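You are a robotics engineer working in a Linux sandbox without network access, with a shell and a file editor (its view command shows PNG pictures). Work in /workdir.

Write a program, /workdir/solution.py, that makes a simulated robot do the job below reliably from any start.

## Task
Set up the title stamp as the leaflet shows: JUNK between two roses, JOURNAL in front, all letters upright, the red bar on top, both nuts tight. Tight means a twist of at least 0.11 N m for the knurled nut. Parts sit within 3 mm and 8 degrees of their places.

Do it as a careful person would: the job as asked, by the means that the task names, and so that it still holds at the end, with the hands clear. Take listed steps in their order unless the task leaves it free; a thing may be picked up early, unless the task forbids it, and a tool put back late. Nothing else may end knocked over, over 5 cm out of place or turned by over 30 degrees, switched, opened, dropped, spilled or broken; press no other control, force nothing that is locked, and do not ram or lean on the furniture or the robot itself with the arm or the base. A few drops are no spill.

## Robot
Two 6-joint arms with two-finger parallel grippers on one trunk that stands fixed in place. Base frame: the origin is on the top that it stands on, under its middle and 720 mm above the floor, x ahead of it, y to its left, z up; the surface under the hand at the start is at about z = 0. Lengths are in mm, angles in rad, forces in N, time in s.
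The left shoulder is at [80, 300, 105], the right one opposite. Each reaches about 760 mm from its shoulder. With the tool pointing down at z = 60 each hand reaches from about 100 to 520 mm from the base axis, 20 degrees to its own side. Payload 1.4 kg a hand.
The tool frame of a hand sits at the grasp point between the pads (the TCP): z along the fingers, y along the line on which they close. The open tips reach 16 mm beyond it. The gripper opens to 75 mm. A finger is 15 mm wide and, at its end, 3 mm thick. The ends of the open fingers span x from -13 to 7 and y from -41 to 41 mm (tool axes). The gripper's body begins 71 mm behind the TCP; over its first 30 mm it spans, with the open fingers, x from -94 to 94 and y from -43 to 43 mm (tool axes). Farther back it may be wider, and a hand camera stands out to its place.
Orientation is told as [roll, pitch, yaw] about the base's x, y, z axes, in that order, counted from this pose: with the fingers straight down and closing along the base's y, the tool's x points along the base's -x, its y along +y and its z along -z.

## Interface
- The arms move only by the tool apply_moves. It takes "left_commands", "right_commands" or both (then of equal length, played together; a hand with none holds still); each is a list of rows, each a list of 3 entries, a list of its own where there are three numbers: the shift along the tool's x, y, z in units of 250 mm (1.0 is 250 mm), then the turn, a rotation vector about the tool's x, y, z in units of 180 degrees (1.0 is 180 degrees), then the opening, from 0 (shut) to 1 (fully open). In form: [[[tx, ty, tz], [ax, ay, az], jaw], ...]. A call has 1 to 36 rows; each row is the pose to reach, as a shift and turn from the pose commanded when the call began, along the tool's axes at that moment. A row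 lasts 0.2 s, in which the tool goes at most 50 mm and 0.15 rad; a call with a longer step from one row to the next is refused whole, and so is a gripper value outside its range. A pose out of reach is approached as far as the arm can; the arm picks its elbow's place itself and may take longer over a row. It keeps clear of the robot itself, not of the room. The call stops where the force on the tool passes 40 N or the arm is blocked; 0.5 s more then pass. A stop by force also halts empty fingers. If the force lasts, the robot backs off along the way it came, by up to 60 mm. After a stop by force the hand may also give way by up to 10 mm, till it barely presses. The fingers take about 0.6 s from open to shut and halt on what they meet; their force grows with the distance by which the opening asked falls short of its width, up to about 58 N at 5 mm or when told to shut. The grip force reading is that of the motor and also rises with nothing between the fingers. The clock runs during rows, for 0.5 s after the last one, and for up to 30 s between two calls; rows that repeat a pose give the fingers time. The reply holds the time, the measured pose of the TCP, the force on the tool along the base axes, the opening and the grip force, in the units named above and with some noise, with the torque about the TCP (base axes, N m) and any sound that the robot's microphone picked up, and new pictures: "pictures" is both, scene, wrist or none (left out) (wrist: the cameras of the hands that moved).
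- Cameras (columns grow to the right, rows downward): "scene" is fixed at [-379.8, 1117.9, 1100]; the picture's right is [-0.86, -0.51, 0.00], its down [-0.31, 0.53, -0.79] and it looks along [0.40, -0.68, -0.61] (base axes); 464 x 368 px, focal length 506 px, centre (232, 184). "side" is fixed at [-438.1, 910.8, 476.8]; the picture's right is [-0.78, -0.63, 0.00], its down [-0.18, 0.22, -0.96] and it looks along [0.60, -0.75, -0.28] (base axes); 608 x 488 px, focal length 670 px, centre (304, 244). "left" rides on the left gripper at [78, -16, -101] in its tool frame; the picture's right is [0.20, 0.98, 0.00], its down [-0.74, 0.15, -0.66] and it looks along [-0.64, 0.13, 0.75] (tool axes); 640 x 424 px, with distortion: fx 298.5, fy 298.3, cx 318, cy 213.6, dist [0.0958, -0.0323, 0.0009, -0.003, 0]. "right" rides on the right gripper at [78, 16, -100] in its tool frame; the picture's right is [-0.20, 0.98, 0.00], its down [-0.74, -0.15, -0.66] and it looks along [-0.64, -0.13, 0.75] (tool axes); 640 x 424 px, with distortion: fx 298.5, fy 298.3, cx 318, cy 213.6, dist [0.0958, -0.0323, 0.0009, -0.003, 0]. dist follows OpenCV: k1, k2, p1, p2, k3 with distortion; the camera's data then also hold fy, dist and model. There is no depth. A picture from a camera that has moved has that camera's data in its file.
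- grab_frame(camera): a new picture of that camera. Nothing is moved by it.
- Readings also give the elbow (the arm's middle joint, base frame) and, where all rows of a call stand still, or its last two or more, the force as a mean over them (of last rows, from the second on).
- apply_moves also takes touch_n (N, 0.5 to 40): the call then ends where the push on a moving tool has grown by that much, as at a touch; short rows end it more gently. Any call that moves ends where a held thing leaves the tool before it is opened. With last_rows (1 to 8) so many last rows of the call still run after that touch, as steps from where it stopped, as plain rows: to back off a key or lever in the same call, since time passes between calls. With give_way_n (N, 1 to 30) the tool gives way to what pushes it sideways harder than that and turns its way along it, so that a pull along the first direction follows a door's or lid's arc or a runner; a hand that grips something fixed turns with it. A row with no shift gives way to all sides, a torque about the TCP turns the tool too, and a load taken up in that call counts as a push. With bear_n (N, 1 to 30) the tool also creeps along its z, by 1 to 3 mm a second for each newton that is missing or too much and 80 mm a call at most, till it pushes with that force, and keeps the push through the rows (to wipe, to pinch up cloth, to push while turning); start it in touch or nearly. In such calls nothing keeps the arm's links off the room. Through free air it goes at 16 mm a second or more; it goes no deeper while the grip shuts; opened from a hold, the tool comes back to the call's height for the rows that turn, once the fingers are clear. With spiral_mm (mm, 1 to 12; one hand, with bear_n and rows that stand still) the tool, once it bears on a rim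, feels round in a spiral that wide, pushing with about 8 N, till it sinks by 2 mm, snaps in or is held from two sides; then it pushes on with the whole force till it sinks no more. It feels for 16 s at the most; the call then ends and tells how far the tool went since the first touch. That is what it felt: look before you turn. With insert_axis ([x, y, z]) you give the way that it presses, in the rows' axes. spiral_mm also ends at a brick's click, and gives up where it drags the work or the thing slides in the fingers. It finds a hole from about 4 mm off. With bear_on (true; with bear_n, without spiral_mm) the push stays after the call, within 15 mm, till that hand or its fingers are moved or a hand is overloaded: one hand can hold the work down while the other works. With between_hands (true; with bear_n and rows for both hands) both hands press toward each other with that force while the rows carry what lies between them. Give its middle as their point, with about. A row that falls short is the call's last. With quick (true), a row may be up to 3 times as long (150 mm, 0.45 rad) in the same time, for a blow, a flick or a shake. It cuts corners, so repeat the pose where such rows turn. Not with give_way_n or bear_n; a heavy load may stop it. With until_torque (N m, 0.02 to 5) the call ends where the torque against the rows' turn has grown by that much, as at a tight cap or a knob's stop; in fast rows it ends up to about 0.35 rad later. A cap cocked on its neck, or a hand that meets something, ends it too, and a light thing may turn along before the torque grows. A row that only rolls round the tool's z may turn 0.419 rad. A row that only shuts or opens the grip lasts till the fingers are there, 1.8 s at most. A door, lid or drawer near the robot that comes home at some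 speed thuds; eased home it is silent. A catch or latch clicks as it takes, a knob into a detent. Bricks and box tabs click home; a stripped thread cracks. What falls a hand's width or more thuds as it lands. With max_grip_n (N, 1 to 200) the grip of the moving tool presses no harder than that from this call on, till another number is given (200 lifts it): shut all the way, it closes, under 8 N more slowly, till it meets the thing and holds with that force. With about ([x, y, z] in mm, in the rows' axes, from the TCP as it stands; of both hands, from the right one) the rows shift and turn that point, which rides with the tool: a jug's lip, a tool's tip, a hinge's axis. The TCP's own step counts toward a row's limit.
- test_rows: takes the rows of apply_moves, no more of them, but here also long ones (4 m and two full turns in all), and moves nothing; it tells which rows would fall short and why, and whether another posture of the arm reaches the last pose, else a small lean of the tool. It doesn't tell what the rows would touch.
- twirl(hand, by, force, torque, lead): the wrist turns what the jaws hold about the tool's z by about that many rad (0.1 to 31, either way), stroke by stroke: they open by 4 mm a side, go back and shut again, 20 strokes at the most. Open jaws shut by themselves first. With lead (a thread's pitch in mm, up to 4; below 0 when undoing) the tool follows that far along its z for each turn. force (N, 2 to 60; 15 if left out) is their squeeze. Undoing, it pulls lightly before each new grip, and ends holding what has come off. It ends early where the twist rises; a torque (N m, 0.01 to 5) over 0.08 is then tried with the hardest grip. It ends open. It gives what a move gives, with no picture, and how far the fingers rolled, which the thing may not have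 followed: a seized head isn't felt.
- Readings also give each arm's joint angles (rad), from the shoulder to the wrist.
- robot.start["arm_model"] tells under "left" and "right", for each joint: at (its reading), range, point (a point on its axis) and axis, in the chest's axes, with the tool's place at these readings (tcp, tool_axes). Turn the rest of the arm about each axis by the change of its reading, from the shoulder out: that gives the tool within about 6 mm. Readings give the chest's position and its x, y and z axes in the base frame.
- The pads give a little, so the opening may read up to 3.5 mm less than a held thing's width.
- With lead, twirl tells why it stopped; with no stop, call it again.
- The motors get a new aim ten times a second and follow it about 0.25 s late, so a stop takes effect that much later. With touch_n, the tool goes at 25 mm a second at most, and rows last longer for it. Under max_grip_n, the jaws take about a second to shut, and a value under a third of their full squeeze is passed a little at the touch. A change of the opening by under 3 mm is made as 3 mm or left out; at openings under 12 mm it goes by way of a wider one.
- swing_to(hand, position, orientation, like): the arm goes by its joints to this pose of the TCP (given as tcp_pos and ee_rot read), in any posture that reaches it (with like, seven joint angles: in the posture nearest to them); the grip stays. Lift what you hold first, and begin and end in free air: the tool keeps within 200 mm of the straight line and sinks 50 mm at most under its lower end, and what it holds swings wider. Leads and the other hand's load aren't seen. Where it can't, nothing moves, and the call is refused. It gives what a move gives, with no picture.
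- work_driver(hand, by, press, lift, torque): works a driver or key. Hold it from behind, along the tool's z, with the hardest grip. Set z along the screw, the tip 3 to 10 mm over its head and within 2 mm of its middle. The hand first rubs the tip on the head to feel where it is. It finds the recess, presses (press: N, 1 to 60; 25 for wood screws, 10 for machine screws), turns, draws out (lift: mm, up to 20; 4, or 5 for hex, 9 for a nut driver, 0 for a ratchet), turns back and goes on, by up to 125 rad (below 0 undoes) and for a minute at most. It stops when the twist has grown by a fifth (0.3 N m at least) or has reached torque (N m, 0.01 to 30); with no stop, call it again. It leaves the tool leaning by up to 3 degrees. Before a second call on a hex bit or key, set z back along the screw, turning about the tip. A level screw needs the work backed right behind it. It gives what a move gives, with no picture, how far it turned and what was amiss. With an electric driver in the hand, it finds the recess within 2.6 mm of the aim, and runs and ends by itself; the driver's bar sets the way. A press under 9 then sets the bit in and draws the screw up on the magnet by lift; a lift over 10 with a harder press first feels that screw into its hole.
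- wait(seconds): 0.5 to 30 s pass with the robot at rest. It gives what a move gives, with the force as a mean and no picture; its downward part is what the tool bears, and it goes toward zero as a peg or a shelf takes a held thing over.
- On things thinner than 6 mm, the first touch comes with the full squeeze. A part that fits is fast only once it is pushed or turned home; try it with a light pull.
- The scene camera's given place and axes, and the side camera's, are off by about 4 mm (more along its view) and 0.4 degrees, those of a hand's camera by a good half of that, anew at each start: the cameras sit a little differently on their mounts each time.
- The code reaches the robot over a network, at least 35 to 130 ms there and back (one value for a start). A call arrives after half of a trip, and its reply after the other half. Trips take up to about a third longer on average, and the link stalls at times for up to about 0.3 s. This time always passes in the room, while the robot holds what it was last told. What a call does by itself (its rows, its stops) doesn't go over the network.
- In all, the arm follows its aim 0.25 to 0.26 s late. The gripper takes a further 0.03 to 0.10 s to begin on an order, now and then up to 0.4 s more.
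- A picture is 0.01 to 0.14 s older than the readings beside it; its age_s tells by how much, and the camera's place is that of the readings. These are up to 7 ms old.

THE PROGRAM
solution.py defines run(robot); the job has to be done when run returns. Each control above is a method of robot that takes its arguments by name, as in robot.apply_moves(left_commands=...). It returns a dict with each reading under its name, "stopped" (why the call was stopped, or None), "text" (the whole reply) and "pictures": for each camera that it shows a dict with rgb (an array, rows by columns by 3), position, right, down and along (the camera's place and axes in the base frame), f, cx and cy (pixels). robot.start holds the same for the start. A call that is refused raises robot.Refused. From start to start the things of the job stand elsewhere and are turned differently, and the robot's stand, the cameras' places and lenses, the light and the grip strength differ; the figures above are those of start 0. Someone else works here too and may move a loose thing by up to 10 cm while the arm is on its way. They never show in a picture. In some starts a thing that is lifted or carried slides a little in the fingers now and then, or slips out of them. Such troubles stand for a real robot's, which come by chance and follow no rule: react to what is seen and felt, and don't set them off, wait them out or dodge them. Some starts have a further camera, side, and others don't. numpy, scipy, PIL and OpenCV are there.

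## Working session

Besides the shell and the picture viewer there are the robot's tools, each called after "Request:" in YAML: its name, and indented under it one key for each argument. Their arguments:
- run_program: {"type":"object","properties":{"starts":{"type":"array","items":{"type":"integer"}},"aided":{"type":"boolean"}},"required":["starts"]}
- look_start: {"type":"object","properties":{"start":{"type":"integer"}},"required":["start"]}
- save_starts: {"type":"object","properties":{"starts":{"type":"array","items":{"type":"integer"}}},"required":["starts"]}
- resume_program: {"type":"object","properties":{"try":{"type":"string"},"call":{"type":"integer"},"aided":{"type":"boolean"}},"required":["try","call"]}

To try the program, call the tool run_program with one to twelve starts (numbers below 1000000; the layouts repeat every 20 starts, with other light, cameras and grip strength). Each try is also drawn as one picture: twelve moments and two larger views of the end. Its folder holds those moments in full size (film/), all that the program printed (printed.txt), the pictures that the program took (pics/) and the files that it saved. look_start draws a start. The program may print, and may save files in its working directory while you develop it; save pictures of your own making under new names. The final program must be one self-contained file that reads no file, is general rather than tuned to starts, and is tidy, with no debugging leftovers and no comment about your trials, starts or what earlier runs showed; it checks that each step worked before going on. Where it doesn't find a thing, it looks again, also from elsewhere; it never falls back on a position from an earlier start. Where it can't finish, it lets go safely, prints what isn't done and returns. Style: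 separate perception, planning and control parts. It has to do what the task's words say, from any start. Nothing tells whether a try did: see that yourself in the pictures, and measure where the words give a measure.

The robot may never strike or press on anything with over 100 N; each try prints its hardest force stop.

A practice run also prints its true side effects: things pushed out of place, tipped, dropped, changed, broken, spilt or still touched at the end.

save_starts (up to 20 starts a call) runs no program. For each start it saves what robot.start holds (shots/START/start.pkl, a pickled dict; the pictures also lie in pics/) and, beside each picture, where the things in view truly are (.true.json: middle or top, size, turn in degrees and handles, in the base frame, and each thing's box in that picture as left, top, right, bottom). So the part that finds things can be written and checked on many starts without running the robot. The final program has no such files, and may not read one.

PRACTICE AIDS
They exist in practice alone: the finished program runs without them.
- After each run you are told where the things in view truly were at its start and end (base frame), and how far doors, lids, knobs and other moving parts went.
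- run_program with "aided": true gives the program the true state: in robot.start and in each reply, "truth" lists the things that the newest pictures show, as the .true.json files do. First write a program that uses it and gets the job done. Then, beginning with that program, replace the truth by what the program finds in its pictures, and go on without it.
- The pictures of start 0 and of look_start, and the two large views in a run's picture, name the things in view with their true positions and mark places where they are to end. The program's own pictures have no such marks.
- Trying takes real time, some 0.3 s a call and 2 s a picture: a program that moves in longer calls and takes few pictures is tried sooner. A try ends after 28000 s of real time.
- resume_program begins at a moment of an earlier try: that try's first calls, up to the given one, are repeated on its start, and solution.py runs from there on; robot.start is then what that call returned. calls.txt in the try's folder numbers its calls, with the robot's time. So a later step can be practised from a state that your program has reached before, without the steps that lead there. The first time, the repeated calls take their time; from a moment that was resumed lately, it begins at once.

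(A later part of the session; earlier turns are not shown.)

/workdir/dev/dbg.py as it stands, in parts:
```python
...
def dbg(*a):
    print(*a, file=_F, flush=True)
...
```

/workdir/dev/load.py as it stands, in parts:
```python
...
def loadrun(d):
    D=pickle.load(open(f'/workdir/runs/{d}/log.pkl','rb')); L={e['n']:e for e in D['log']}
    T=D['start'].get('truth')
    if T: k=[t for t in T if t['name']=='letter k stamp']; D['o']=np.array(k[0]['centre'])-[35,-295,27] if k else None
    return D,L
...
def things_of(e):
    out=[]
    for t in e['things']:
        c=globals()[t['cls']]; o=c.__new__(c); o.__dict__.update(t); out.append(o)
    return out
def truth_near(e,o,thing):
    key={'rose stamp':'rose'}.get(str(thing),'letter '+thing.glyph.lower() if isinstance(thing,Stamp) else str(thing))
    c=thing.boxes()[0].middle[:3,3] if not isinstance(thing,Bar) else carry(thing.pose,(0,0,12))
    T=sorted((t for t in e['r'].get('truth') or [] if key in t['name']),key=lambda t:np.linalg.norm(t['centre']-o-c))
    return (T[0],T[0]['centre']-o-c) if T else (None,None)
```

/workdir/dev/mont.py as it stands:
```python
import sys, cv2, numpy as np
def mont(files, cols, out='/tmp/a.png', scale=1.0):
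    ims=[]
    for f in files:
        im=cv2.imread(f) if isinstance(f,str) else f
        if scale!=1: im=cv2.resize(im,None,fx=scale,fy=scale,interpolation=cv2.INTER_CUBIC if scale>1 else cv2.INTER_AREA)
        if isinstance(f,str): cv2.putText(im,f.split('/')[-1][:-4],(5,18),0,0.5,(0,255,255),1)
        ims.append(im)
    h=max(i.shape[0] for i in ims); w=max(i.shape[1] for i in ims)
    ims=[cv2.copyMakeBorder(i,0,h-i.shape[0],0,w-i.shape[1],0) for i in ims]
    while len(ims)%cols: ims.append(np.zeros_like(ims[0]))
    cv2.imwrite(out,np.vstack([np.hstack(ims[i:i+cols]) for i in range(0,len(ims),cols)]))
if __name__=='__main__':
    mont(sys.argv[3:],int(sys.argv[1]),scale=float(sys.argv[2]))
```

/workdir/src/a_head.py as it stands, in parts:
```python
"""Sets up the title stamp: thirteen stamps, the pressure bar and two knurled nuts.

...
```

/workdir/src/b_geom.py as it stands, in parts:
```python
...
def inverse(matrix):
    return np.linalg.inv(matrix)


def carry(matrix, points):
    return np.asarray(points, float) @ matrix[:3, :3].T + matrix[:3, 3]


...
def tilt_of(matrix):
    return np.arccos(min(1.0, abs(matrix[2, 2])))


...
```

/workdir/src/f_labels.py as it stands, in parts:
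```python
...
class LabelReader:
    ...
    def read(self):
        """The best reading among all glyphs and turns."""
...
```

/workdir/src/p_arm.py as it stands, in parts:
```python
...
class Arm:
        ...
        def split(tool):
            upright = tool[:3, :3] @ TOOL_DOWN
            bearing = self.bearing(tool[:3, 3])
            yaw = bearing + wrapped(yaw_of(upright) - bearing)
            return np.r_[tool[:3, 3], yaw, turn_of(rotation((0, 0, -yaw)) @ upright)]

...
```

```bash
cd /workdir; cat > dev/sum.py <<'EOF'
# compact summary of runs: setbacks, outside moves, slips
exec(open('/workdir/dev/load.py').read())
import re
def short(n): return n.replace('letter ','').replace(' stamp','').replace('knurled ','').replace('pressure ','')
np.set_printoptions(precision=1)
for d in sys.argv[1:]:
    D,L=loadrun(d); lines=open(f'/workdir/runs/{d}/dbg.txt').read().split('\n'); print('==',d,lines[-2]); out=[]; n=0
    for l in lines:
        if l.startswith('#'): n=int(l.split()[0][1:])
        if l.startswith(('SETBACK','NOTE','Traceback')): out.append((n,l[:110]))
    o=D.get('o')
    if o is not None:
        P=[[t['name'],np.array(t['centre'],float)-o,0] for t in D['start']['truth']]; prev=None
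        for n,e in L.items():
            T=e['r'].get('truth') or []
            if e.get('camera') is None: continue
            for name in set(t['name'] for t in T):
                cs=[(np.array(t['centre'],float)-o,t) for t in T if t['name']==name]; ps=[p for p in P if p[0]==name]
                if not ps or len(cs)>len(ps): continue
                order=min(itertools.permutations(ps,len(cs)),key=lambda q:sum(np.linalg.norm(p[1]-c[0])**.5 for p,c in zip(q,cs)))
                for p,(c,t) in zip(order,cs):
                    if np.linalg.norm(c-p[1])>4:
                        near=min(np.linalg.norm(L[m]['tool'][:3,3]-p[1]) for m in range(max(1,p[2]),n+1) if 'tool' in L[m])
                        if near>40: out.append((n,f'MOVED {short(name)} {p[1]} -> {c} tilt {t["tilt"]} (hand {near:.0f} off)'))
                    p[1],p[2]=c,n
            h=[t for t in things_of(e) if t.held]
            if h:
                t,dd=truth_near(e,o,h[0])
                if t is None: continue
                g=inverse(e['tool']); c=carry(g,t['centre']-o); rel=t['tilt']-np.degrees(tilt_of(h[0].pose))
                if prev is not None and prev[0]==e['load'] and np.linalg.norm(c-prev[1])>2.2: out.append((n,f'SLID {h[0]} by(tool) {c-prev[1]} tilt {t["tilt"]} z{e["tool"][2,3]:.0f} w{e["r"][e["side"]+"_width"]}'))
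                prev=(e['load'],c)
            else: prev=None
    last=None;k=0
    for n,l in sorted(out):
        if l[:22]!=last and k<14: print('  #%d %s'%(n,l)); k+=1
        last=l[:22]
EOF
python3 dev/sum.py 014_start{5,7,8,9,10,11,12,13,14,15,16,17}
```

```text
== 014_start5 END wall 938 cpu 37
  #295 MOVED nut [ 121. -167.   12.] -> [  97. -219.   12.] tilt 0 (hand 45 off)
  #295 SETBACK the knurled nut isn't where it was
== 014_start7 END wall 1107 cpu 42
  #167 SETBACK the stamp O won't go into its place
== 014_start8 END wall 351 cpu 39
  #159 SETBACK not found
== 014_start9 END wall 1607 cpu 50
  #63 SLID stamp N by(tool) [-0.4  0.7  2.4] tilt 0 z105 w13.2
  #257 SETBACK the knurled nut won't go into its place
  #267 SLID knurled nut by(tool) [ 0.9 -0.2  9.3] tilt 5 z91 w21.4
  #314 SETBACK the knurled nut won't go into its place
  #324 SLID knurled nut by(tool) [-0.5 -0.  -2.4] tilt 0 z26 w21.4
  #342 SETBACK the knurled nut won't go into its place
  #471 SETBACK the nut doesn't get tight
  #490 SETBACK the nut isn't on its stud
  #510 SETBACK the knurled nut isn't where it was
== 014_start10 END wall 1290 cpu 47
  #71 SLID stamp N by(tool) [0.3 0.2 2.5] tilt 0 z102 w12.9
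  #169 SETBACK the stamp O won't go into its place
  #435 SETBACK the nut doesn't get tight
  #454 MOVED bar [-2.  2. 74.] -> [ 1.  0. 66.] tilt 2 (hand 67 off)
  #495 SLID knurled nut by(tool) [-0.1  0.   4.3] tilt 0 z94 w21.3
== 014_start11 END wall 1175 cpu 55
  #184 SETBACK the stamp O won't go into its place
== 014_start12 END wall 142 cpu 14
  #41 SETBACK the hand can't get at the stamp U
== 014_start13 END wall 431 cpu 27
  #53 SETBACK the stamp N slipped out
  #174 SETBACK the hand missed the stamp N
== 014_start14 END wall 275 cpu 20
  #58 SETBACK the stamp N slipped out
  #58 SLID stamp N by(tool) [19.3 23.3 59.3] tilt 0 z122 w0.0
  #108 SETBACK the hand can't get at the stamp J
== 014_start15 END wall 821 cpu 54
  #244 SETBACK the knurled nut slipped out
  #244 SLID knurled nut by(tool) [-14.3  34.1  60.7] tilt 161 z90 w0.0
  #332 SETBACK the knurled nut isn't where it was
  #386 SETBACK not found
== 014_start16 END wall 1018 cpu 44
== 014_start17 END wall 997 cpu 38
  #131 SETBACK the stamp O won't go into its place
```

```bash
cd /workdir; cat > dev/show.sh <<'EOF'
#!/bin/bash
# show.sh run from to
awk -v a="$2" -v b="$3" '/^#/{n=substr($1,2)+0} n>=a && n<=b' /workdir/runs/$1/dbg.txt | sed -E 's/stopped in row ([0-9]+)[^=]*(m=|$)/STOP\1 \2/; s/  +/ /g; s/\[ /[/g; s/ t=[0-9]+//; s/TRUE //; s/touch/T/; s/PIC/P/; s/ \]/]/g; s/, /,/g' | cut -c1-${4:-175}
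EOF
chmod +x dev/show.sh; for a in "9 60 68" "10 68 73" "13 49 56" "14 54 61" "15 240 246"; do set -- $a; echo "--- $1"; dev/show.sh 014_start$1 $2 $3; done
```

```text
--- 9
#60 l T P [-26.4 195.5 53.8] y=1 [0. 0.1] F=[1.8,-0.7,0.5] w=30.4 
#61 l P [-26.6 195. 53.7] y=1 [-0.1 0.] F=[0.5,0.4,-0.4] w=13.2 
#62 l P [-27.5 193.4 103.2] y=1 [-0.1 -0.1] F=[-0.1,0.7,-1.6] w=13.2 m=[-25.5 193.4 55.5] d=[-0.5 -0.4 0.5] tilt 1 vs 0
#63 l P [19.5 -9.1 104.7] y=-91 [0.3 -0.1] F=[-0.2,0.2,-0.2] w=13.2 m=[19.8 -11.2 57.] d=[0.3 0.1 -2.] tilt 0 vs 0
#64 l T P [19.9 -6.3 74.1] y=-90 [-0.4 0.5] F=[-0.1,-0.2,1.1] w=13.2 m=[19.6 -7.8 26.4] d=[0.2 -0. -1.4] tilt 1 vs 1
#65 l T P [20.8 -7.4 70.] y=-91 [-0.3 0.2] F=[1.5,-2.5,1.5] w=13.2 m=[20.7 -9.2 22.3] d=[0.3 0.2 -1.3] tilt 0 vs 0
#66 l T P [21.5 -8.3 71.4] y=-91 [-0.1 -0.] F=[1.9,-3.0,0.2] w=13.2 m=[21.5 -10.2 23.7] d=[-0.5 0.2 -1.7] tilt 0 vs 0
#67 l T P [21.2 -7.8 72.7] y=-91 [0. -0.2] F=[3.3,-3.6,0.7] w=13.2 m=[21.3 -9.9 25.] d=[-0.2 0.8 -2.] tilt 0 vs 0
#68 l T P [21.2 -7.7 56.3] y=-91 [0. -0.3] F=[-0.6,-0.1,1.5] w=13.2 m=[21.2 -9.9 8.6] d=[-0.2 -0.2 -1.6] tilt 0 vs 0
--- 10
#68 l T P [-27.9 194.3 54.3] y=-0 [-0.3 -7.9] F=[0.1,0.1,0.6] w=30.1 
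#69 l P [-27.2 194.2 53.8] y=0 [-0.1 -8.1] F=[-1.6,0.5,0.3] w=13.3 
#70 l P [-28.3 194.7 101.9] y=0 [-0.1 -8.2] F=[-0.7,0.2,-0.9] w=13.3 m=[-25.7 194.7 54.1] d=[-0.3 0.3 -0.1] tilt 0 vs 0
#71 l P [20.5 -6. 102.4] y=-89 [-0.1 -7.5] F=[1.2,-1.1,0.7] w=12.9 m=[20.5 -8. 54.6] d=[0.5 0.3 -2.6] tilt 0 vs 1
#72 l T P [20.2 -8.2 72.9] y=-90 [-0.1 -8.3] F=[2.0,-2.4,0.5] w=12.9 m=[20.2 -10.9 25.2] d=[-0.2 -0.2 -2.2] tilt 0 vs 0
#73 l T P [20.3 -8.4 73.6] y=-90 [-0.1 -8.3] F=[-0.8,0.5,-1.8] w=12.9 m=[20.4 -11.1 25.8] d=[-0.3 0. -1.8] tilt 1 vs 0
--- 13
#49 r [-41.7 -242.2 140.5] y=3 [0.1 0.1] F=[-0.6,-0.5,-1.3] w=20.2 
#50 l P [-30. 195.1 78.8] y=-1 [0.1 -7.5] F=[1.5,-1.5,0.5] w=30.2 
#51 l T P [-27.7 194.7 54.] y=-1 [-0.2 -8.3] F=[-0.4,-0.2,1.6] w=30.2 
#52 l P [-27.9 194.9 52.9] y=-1 [-0.1 -8.1] F=[1.9,-1.9,1.7] w=13.2 
#53 l P [-27.7 194.2 102.6] y=-0 [-0.1 -8.2] F=[-1.7,1.1,-1.0] w=0.0 STOP5 m=[-24.6 194.1 55.7] d=[-0.3 -6.1 -48.7] tilt 26 vs 0
SETBACK the stamp N slipped out
#54 l [-28. 194.3 103.1] y=-0 [-0.1 -8.1] F=[-1.0,-0.2,-0.2] w=7.9 
#55 l P [-27.7 194.1 102.7] y=-0 [-0.1 -8.2] F=[-0.3,1.5,0.0] w=7.9 
== stamp N left [34.6 244.7 48.] -> [20.8 -9.5 48.] lean 8 cost 4.4 holder [-0.2 -0.1 0.] wall 128
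#56 l P [30.5 246. 79.4] y=0 [0.1 -8.1] F=[-1.8,1.5,0.9] w=30.0 
--- 14
#54 l P [-28.4 195.6 80.2] y=-0 [-0.1 0.1] F=[0.7,0.2,-0.1] w=30.2 
#55 l T P [-27.6 194.5 53.9] y=0 [-0.1 0.1] F=[0.7,-1.0,-0.2] w=30.2 
#56 l P [-27.6 194.5 53.9] y=0 [-0.1 0.1] F=[-0.3,-0.1,-1.4] w=13.2 
#57 l P [-25.4 192.6 101.5] y=0 [-0.2 -0.1] F=[-1.2,-0.1,-1.1] w=13.2 m=[-22.5 192.5 53.6] d=[-0.4 0.5 0.4] tilt 0 vs 0
#58 l P [-13.3 132.3 121.8] y=-26 [-0.1 0.] F=[-0.9,-0.4,-0.2] w=0.0 STOP6 m=[-10.8 131. 73.9] d=[-7.2 30. -58.9] tilt 0 vs 0
SETBACK the stamp N slipped out
#59 l [-12.7 132.8 122.1] y=-26 [-0. 0.2] F=[-0.2,0.3,-1.2] w=8.0 
#60 l P [-13.3 132.3 121.8] y=-26 [-0.1 0.1] F=[0.2,1.2,0.1] w=8.0 
== stamp N left [34.8 245. 48.] -> [20.7 -9.6 48.] lean 0 cost 1.1 holder [-0.3 -0.1 -0.1] wall 141
#61 l P [31.5 244.4 79.1] y=1 [-0.1 0.1] F=[-0.5,0.7,0.5] w=30.0 
--- 15
#240 l T P [125.3 175.2 22.5] y=-30 [-0.1 0.2] F=[1.7,-1.6,0.1] w=38.2 
#241 l T P [124.1 175.9 25.7] y=-30 [0.1 -0.1] F=[1.9,-1.3,0.3] w=38.2 
#242 l P [124.1 176.1 25.8] y=-30 [0. -0.1] F=[1.5,-0.9,-0.5] w=22.4 
#243 l P [123.5 176.2 49.3] y=-30 [0.1 0.] F=[0.0,-0.6,-1.5] w=22.4 m=[123.6 176.2 29.6] d=[0.4 -0.2 -0.1] tilt 0 vs 0
#244 l P [14.8 93.9 90.2] y=-56 [-0.1 0.3] F=[-0.8,0.9,-1.3] w=0.0 STOP7 m=[14.7 93.8 70.4] d=[36.2 7.2 -60.9] tilt 161 vs 0
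SETBACK the knurled nut slipped out
#245 l [14.6 94.6 90.2] y=-56 [-0.2 0.2] F=[-0.5,-0.1,-0.4] w=8.0 
#246 l P [14.6 94.1 98.4] y=-56 [-0.1 0.2] F=[1.6,-0.9,-0.4] w=8.0 
== knurled nut right [104.7 -155.9 17.] -> [-0.2 81.8 70.5] lean 0 cost 2.9 holder [-0.2 -0.2 -0.] wall 509
```

```bash
cd /workdir; dev/show.sh 014_start9 228 236;  dev/show.sh 014_start9 256 270; dev/show.sh 014_start9 321 328; echo; dev/show.sh 014_start10 492 506
```

```text
#228 l bear_ spira P [-2.2 83.6 81.9] y=-60 [0.2 0.4] F=[2.1,-1.1,6.3] w=21.7 {'the left tool went since the first T': [-0.1,0.2,0.0]} m=[-2.1 83.6 64.2] d=[0.2 0.4 0.3] tilt 
#229 l T P [-2.4 81.3 83.7] y=-60 [-0.1 -0.] F=[0.1,0.7,-1.9] w=21.7 m=[-2.3 81.1 66.] d=[0.3 -0.2 0.5] tilt 0 vs 0
#230 l T P [-2.3 81. 85.5] y=-59 [-0.3 -0.1] F=[-1.2,1.0,-0.8] w=21.7 m=[-2.2 80.8 67.8] d=[0.2 0.1 0.7] tilt 0 vs 0
#231 l T P [-2.9 81.8 86.] y=-60 [-0.3 0.2] F=[0.7,-1.2,0.5] w=21.7 m=[-2.9 81.7 68.3] d=[-0.1 0.3 0.2] tilt 0 vs 0
#232 l T P [-2.8 81.9 86.] y=-60 [-0.3 0.2] F=[-0.2,0.4,-0.3] w=21.7 m=[-2.8 81.7 68.3] d=[-0.2 0.3 0.2] tilt 0 vs 0
#233 l T P [-2.6 83.5 83.9] y=-60 [-0.2 0.4] F=[1.6,-0.8,-0.3] w=21.7 m=[-2.6 83.4 66.2] d=[0.6 -0.4 0.3] tilt 1 vs 0
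#234 l T P [-0.8 82. 85.2] y=-60 [0. 0.] F=[-1.4,1.7,-1.2] w=21.7 m=[-0.8 81.9 67.5] d=[-0.2 0.1 0.] tilt 1 vs 0
#235 l T P [-1.5 82.6 84.6] y=-60 [-0.1 0.2] F=[0.1,-1.0,0.2] w=21.7 m=[-1.5 82.5 66.8] d=[0.4 -0.5 0.7] tilt 1 vs 0
#236 l T P [-1.6 82.5 84.6] y=-60 [-0. 0.2] F=[-0.2,-0.9,-0.7] w=21.7 m=[-1.5 82.4 66.8] d=[0.5 -0.4 0.7] tilt 1 vs 0
#256 l T P [-3.5 83. 82.3] y=-60 [-0.2 0.1] F=[-1.8,1.8,-0.7] w=21.7 STOP2 m=[-3.5 82.8 64.6] d=[0.4 0.2 0.9] tilt 0 vs 0
#257 l T P [-1.4 80.9 86.4] y=-60 [-0.1 -0.2] F=[-2.5,2.2,-1.0] w=21.7 m=[-1.3 80.7 68.7] d=[0.3 0.2 0.8] tilt 0 vs 0
SETBACK the knurled nut won't go into its place
#258 l P [74.7 90.5 34.3] y=-30 [-0. 0.] F=[-0.6,0.7,0.7] w=21.7 m=[74.8 90.5 16.6] d=[0.2 -0.5 0.9] tilt 0 vs 0
#259 l T P [74.3 90.8 26.7] y=-30 [-0. 0.1] F=[-0.8,-0.3,0.0] w=21.7 m=[74.4 90.7 9.] d=[-0.4 0.3 0.5] tilt 0 vs 0
#260 l T P [75.1 90.1 23.2] y=-30 [-0. 0.2] F=[-0.2,-0.7,4.2] w=21.7 m=[75.2 90. 5.4] d=[-0.2 -0. 1.1] tilt 1 vs 0
#261 l [75.4 91. 23.4] y=-30 [-0. 0.3] F=[-1.0,0.1,-0.8] w=33.7 
#262 l P [76. 89.1 47.9] y=-30 [-0. 0.2] F=[0.5,0.5,-1.2] w=33.7 
== knurled nut left [75.2 90. 16.4] -> [-1.9 82. 70.5] lean 0 cost 2.6 holder [-1.6 0. 0.2] wall 633
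#263 l P [74.8 90. 51.4] y=-60 [-0.5 0.1] F=[0.5,-0.3,1.4] w=37.7 
#264 l T P [75.3 88.7 24.6] y=-60 [-0. 0.1] F=[-0.7,-1.0,0.4] w=37.7 
#265 l P [75.1 88.6 22.6] y=-60 [0.3 0.1] F=[-2.0,1.5,0.3] w=22.7 
#266 l P [76.6 87.3 45.8] y=-60 [0.3 0.1] F=[-0.1,-0.6,-1.8] w=22.7 m=[76.9 87. 28.6] d=[0.1 1.1 0.9] tilt 0 vs 0
#267 l P [-3.7 83.5 91.] y=-60 [0.2 0.4] F=[0.3,1.0,-0.2] w=21.4 m=[-3.5 83.2 73.9] d=[-0.5 1.8 -8.4] tilt 5 vs 0
#268 l T P [-3.3 83. 89.7] y=-60 [0.3 0.] F=[-0.9,1.3,-0.1] w=21.4 STOP2 m=[-3.1 82.6 72.6] d=[-0.9 2.4 -8.1] tilt 5 vs 0
#269 l T P [-3.3 83. 89.7] y=-60 [0.3 0.] F=[-0.3,-0.4,2.3] w=21.4 STOP2 m=[-3.1 82.7 72.5] d=[-0.9 2.3 -8.] tilt 5 vs 0
#270 l T P [-3.4 83. 89.7] y=-60 [0.3 0.] F=[0.2,-1.9,2.3] w=21.4 STOP2 m=[-3.1 82.7 72.5] d=[-0.9 2.3 -8.] tilt 5 vs 0
#321 l T P [75.8 87.7 28.4] y=-60 [0.4 -0.9] F=[-1.1,-1.0,5.5] w=21.4 m=[76.1 87.1 11.2] d=[-1.1 1.8 -4.7] tilt 0 vs 1
#322 l T P [75.8 87.8 28.3] y=-60 [0.3 -0.8] F=[-0.8,-2.5,8.3] w=21.4 m=[76.2 87.2 11.1] d=[-1.1 1.7 -4.6] tilt 0 vs 1
#323 l T P [75.8 87.8 28.2] y=-60 [0.3 -0.9] F=[1.7,-3.7,11.6] w=21.4 m=[76.1 87.2 11.1] d=[-1.1 1.7 -4.6] tilt 0 vs 1
#324 l T P [75.6 88.2 25.8] y=-60 [0.3 -0.7] F=[2.5,-4.3,19.0] w=21.4 m=[75.9 87.6 8.7] d=[-0.9 1.3 -2.2] tilt 0 vs 1
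#325 l T P [75.6 88.2 25.9] y=-60 [0.3 -0.6] F=[-1.5,0.8,7.5] w=21.4 m=[75.9 87.7 8.7] d=[-0.9 1.3 -2.2] tilt 0 vs 1
#326 l T P [75.7 88.2 25.8] y=-60 [0.1 -0.] F=[0.8,-3.7,9.0] w=21.4 m=[75.9 87.8 8.6] d=[-0.9 1.2 -2.1] tilt 0 vs 0
#327 l T P [75.7 88.2 25.8] y=-60 [0.1 -0.] F=[1.3,-1.4,9.8] w=21.4 m=[75.9 87.9 8.7] d=[-0.9 1.1 -2.2] tilt 0 vs 0
#328 l T P [75.4 88.4 25.9] y=-60 [0.6 -0.8] F=[2.9,-4.4,10.4] w=21.4 m=[75.8 87.9 8.7] d=[-0.7 1.1 -2.2] tilt 1 vs 1

#492 r [104.2 -154.9 25.6] y=30 [0.4 0.3] F=[-0.9,-1.2,-0.3] w=34.3 
#493 r P [104.5 -154.9 25.8] y=30 [0.3 0.2] F=[-0.8,-0.2,0.2] w=21.3 
#494 r P [105. -154.4 47.7] y=30 [0.3 0.2] F=[0.9,0.8,-1.9] w=21.3 m=[103.8 -155. 27.9] d=[0.2 -0. 0.6] tilt 1 vs 0
#495 r P [2.5 -81.9 93.9] y=60 [0.1 0.6] F=[1.9,1.6,-0.6] w=21.3 m=[1.8 -83.2 74.2] d=[0.2 0.2 -3.7] tilt 0 vs 1
#496 r T P [0.7 -83.5 88.4] y=60 [0.1 0.4] F=[-2.2,-1.4,-1.4] w=21.3 m=[0. -84.7 68.6] d=[-0. -0.3 -3.1] tilt 0 vs 0
#497 r T P [0.6 -82.3 88.4] y=60 [0.4 0.3] F=[-1.6,-1.9,-1.1] w=21.3 m=[-0.2 -83.5 68.6] d=[0.2 -0.5 -3.1] tilt 1 vs 0
#498 r T P [1.3 -80.9 87.4] y=60 [0.4 0.3] F=[-0.4,-2.5,-1.8] w=21.3 m=[0.6 -82.1 67.7] d=[-0.6 0.1 -3.2] tilt 1 vs 0
#499 r T P [1.7 -80.5 87.] y=60 [0.4 0.2] F=[-1.4,-1.2,0.0] w=21.3 m=[1. -81.6 67.3] d=[-0. -0.4 -3.8] tilt 1 vs 0
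#500 r T P [0.9 -79.7 86.2] y=61 [0. 0.2] F=[2.9,0.6,-0.2] w=21.3 m=[0.3 -80.9 66.5] d=[-0.3 -0.1 -3.] tilt 0 vs 0
#501 r T P [0.9 -79.7 86.8] y=61 [0.1 0.2] F=[0.0,-0.6,-0.6] w=21.3 m=[0.3 -80.9 67.1] d=[-0.3 -0.1 -3.6] tilt 0 vs 0
#502 r T P [0.9 -79.2 87.5] y=61 [0.2 0.1] F=[-0.3,0.4,-1.6] w=21.3 m=[0.2 -80.3 67.7] d=[-0.2 0.3 -3.2] tilt 0 vs 0
#503 r T P [1. -80.5 82.6] y=60 [0.2 -0.1] F=[-1.4,-0.9,0.0] w=21.3 STOP2 m=[0.4 -81.5 62.8] d=[-0.4 -0.4 -3.3] tilt 0 vs 0
#504 r T P [1.6 -80.3 88.7] y=60 [0.4 0.1] F=[-2.3,-0.2,-1.9] w=21.3 m=[0.8 -81.4 68.9] d=[0.2 -0.6 -3.4] tilt 1 vs 0
#505 r T P [1. -80.9 87.1] y=60 [0.4 0.3] F=[1.9,1.6,1.3] w=21.3 m=[0.2 -82. 67.4] d=[-0.2 0. -3.9] tilt 1 vs 0
#506 r T P [1.2 -80.5 82.6] y=60 [0.4 0.] F=[-1.5,-2.0,-0.1] w=21.3 STOP2 m=[0.5 -81.5 62.9] d=[-0.5 -0.4 -3.4] tilt 0 vs 0
```

```bash
cd /workdir; wc -l src/*.py dev/*; cat src/a_head.py src/b_geom.py
```

```text
    50 src/a_head.py
   156 src/b_geom.py
   220 src/c_edges.py
   197 src/d_kit.py
    21 src/e_hand.py
   169 src/f_labels.py
   218 src/g_things.py
    57 src/m_scene.py
   210 src/n_plan.py
   160 src/p_arm.py
   226 src/q_skills.py
    97 src/z_run.py
   106 dev/ba.py
     5 dev/build.sh
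    25 dev/cam.py
    70 dev/dbg.py
    51 dev/kin.py
    32 dev/lib0.py
    33 dev/lib1.py
    61 dev/load.py
    14 dev/mont.py
     3 dev/show.sh
    37 dev/sum.py
  2218 total
"""Sets up the title stamp: thirteen stamps, the pressure bar and two knurled nuts.

The motors' readings are too rough for this work, so every wrist picture is fitted to a drawing
of the kit. That gives the hand's true pose in the kit frame, whose origin lies under the
holder's middle, with x away from the robot, y along the rows to the left and z up.
Lengths are in mm, angles in rad, and poses are 4 x 4 matrices.
"""
import copy
import functools
import itertools

import cv2
import numpy as np
from scipy import ndimage
from scipy.spatial.transform import Rotation

# ======================================================================================
# The kit and the hand
# ======================================================================================

MAT_Z = 6.0
MAT_X, MAT_Y = (-95.0, 165.0), (-390.0, 390.0)
GRID_X, GRID_Y = np.arange(-84.9, 160, 20), np.arange(-379.9, 381, 20)
HOLDER_HALF, HOLDER_Z = (38.0, 95.0), 22.0
POCKET_HALF, PITCH, ROW_X = 8.4, 19.0, 21.0
STUD_Y, SHOULDER_R, SHOULDER_Z, THREAD_R, STUD_Z = 82.0, 6.5, 48.0, 3.0, 64.5
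RACK_HALF, RACK_Z = (14.0, 90.0), 15.0
RACKS = [(x, y) for x in (-25.0, 35.0) for y in (220.0, -220.0)]
SLOTS = [(x, y + step) for x, y in RACKS for step in (-75, -25, 25, 75)]
STAMP_HALF, STAMP_LENGTH = 7.0, 42.0
LABEL_Z = MAT_Z + STAMP_LENGTH
BAR_HALF, BAR_THICK, BAR_HOLE_R, BAR_RESTING_Z = (17.0, 95.0), 5.0, 3.4, 19.0
KNOB_R, NECK_R, KNOB_Z = 11.0, 7.0, (14.0, 29.0)        # heights above the bar's top
NUT_R, NUT_HOLE_R, NUT_HEIGHT, KNURL_HEIGHT = 12.0, 3.1, 11.0, 8.0
PILOT, LEAD = 5.0, 1.0      # how far a nut slides onto its stud before the thread takes; the thread's pitch
BAR_SEATED_Z = SHOULDER_Z + BAR_THICK
# The cleats round the holder and the bar's stands: middle, half sizes and top.
BLOCKS = ([(x, y, (4, 15), 17) for x in (43, -43) for y in (73, -73)] + [(0, y, (20, 4), 17) for y in (100, -100)]
          + [(110, y, (14, 4), 14) for y in (50, -50)])

BACK_ROW, FRONT_ROW = "*JUNK*", "JOURNAL"      # from the left; * is a rose
POCKETS = [(glyph, x, ((len(row) - 1) / 2 - i) * PITCH)
           for row, x in ((BACK_ROW, ROW_X), (FRONT_ROW, -ROW_X)) for i, glyph in enumerate(row)]

SIDES = {"left": 1, "right": -1}
FULL_OPENING = 75.0
# A finger in the tool frame: its side toward the camera, and at each z its far side and thickness.
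FINGER_NEAR = 6.5
FINGER = [(16.0, -5.0, 3.0), (10.0, -10.0, 4.0), (-12.0, -30.0, 7.8), (-48.0, -63.0, 23.0), (-62.0, -75.0, 30.0)]

# ======================================================================================
# Geometry
# ======================================================================================

TOOL_DOWN = np.diag([-1.0, 1.0, -1.0])


def rotation(vector):
    return cv2.Rodrigues(np.array(vector, float))[0]


def turn_of(matrix):
    return Rotation.from_matrix(matrix[:3, :3]).as_rotvec()


def pose(place=(0, 0, 0), axes=None):
    result = np.eye(4)
    result[:3, 3] = place
    if axes is not None:
        result[:3, :3] = axes
    return result


def turned(vector):
    return pose(axes=rotation(vector))


def level_pose(x, y, z, yaw=0.0):
    return pose((x, y, z), rotation((0, 0, yaw)))


def inverse(matrix):
    return np.linalg.inv(matrix)


def carry(matrix, points):
    return np.asarray(points, float) @ matrix[:3, :3].T + matrix[:3, 3]


def nudged(matrix, twist):
    """The pose shifted by twist[:3] and turned about its own origin by twist[3:] (outer axes)."""
    return pose(matrix[:3, 3] + twist[:3], rotation(twist[3:]) @ matrix[:3, :3])


def raised(matrix, height):
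    return pose((0, 0, height)) @ matrix


def tool_pose(x, y, z, yaw=0.0, lean=0.0):
    """The hand pointing down, its camera looking along `yaw`, with the fingertips leant that way."""
    return pose((x, y, z), rotation((0, 0, yaw)) @ rotation((0, -lean, 0)) @ TOOL_DOWN)


def twist_to(start, goal):
    return np.r_[goal[:3, 3] - start[:3, 3], turn_of(goal[:3, :3] @ start[:3, :3].T)]


def yaw_of(matrix):
    return np.arctan2(matrix[1, 0] - matrix[0, 1], matrix[0, 0] + matrix[1, 1])


def tilt_of(matrix):
    return np.arccos(min(1.0, abs(matrix[2, 2])))


def wrapped(angle, period=2 * np.pi):
    return (angle + period / 2) % period - period / 2


def spread(shift, turn_degrees):
    """Covariance of a twist from its standard deviations."""
    return np.diag(np.r_[np.ones(3) * shift, np.radians(np.ones(3) * turn_degrees)] ** 2)


class Box:
    """A solid block: the pose of its middle and its half sizes."""

    def __init__(self, middle, half):
        self.middle, self.half = middle, np.array(half, float)
        reach = np.abs(middle[:3, :3]) @ self.half
        self.low, self.high = middle[:3, 3] - reach, middle[:3, 3] + reach
        self.top = self.high[2]

    @classmethod
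    def standing(cls, x, y, half, top, bottom=0.0):
        return cls(pose((x, y, (top + bottom) / 2)), (*half, (top - bottom) / 2))

    def hides(self, eye, points):
        """Which of the points lie behind the block as seen from the eye."""
        local = inverse(self.middle)
        start = carry(local, eye)
        rays = carry(local, points) - start + 1e-9
        one, other = (-self.half - start) / rays, (self.half - start) / rays
        enter, leave = np.minimum(one, other).max(-1), np.maximum(one, other).min(-1)
        return (enter < leave) & (leave > 0) & ((1 - enter) * np.linalg.norm(rays, axis=-1) > 1.0)

    def distance(self, points):
        """How far the points lie outside the block; negative inside."""
        beyond = np.abs(carry(inverse(self.middle), points)) - self.half
        return np.linalg.norm(np.maximum(beyond, 0), axis=-1) + np.minimum(beyond.max(-1), 0)

    def points(self, spacing=6.0):
        """A grid of points that fills the block."""
        steps = [np.linspace(-half, half, int(2 * half / spacing) + 2) for half in self.half]
        return carry(self.middle, list(itertools.product(*steps)))


class Kinematics:
    """Forward and inverse kinematics of one arm, from the model that the robot gives."""

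    def __init__(self, start, side):
        model = start["arm_model"][side]
        self.joints = [i for i, axis in enumerate(model["axis"]) if np.linalg.norm(axis) > 0.5]
        chest = pose(start["chest position"], np.transpose(start["chest axes"]))
        self.rest = np.array(model["at"])[self.joints]
        self.limits = np.array(model["range"])[self.joints]
        self.points = carry(chest, np.array(model["point"])[self.joints])
        axes = np.array(model["axis"])[self.joints] @ chest[:3, :3].T
        self.axes = axes / np.linalg.norm(axes, axis=1, keepdims=True)
        tool_axes = Rotation.from_matrix(np.transpose(model["tool_axes"])).as_matrix()
        self.tool = chest @ pose(model["tcp"], tool_axes)

    def chain(self, angles):
        """The tool's pose, and each joint's axis and a point on it."""
        link, axes, points = np.eye(4), [], []
        for axis, point, angle in zip(self.axes, self.points, angles - self.rest):
            axes.append(link[:3, :3] @ axis)
            points.append(carry(link, point))
            turn = rotation(axis * angle)
            link = link @ pose(point - turn @ point, turn)
        return link @ self.tool, np.array(axes), np.array(points)

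    def forward(self, angles):
        return self.chain(angles)[0]

    def solve(self, goal):
        """Joint angles for a pose, whatever their limits; None if the arm is too short."""
        bearing = np.arctan2(*(goal[:2, 3] - self.points[0, :2])[::-1])
        angles = self.rest.copy()
        angles[0] = bearing * self.axes[0, 2]
        angles[5] = wrapped(yaw_of(goal[:3, :3] @ TOOL_DOWN) - bearing) * np.sign(self.axes[5, 2])
        weight = np.array([1, 1, 1, 200, 200, 200.0])
        for _ in range(25):
            tool, axes, points = self.chain(angles)
            error = twist_to(tool, goal) * weight
            if np.linalg.norm(error) < 0.02:
                return angles
            jacobian = np.c_[np.cross(axes, tool[:3, 3] - points), axes].T * weight[:, None]
            step = np.linalg.solve(jacobian.T @ jacobian + np.eye(6), jacobian.T @ error)
            angles = angles + step * min(1.0, 0.4 / np.abs(step).max())
        return None

    def margin(self, angles):
        return min((angles - self.limits[:, 0]).min(), (self.limits[:, 1] - angles).min())
```

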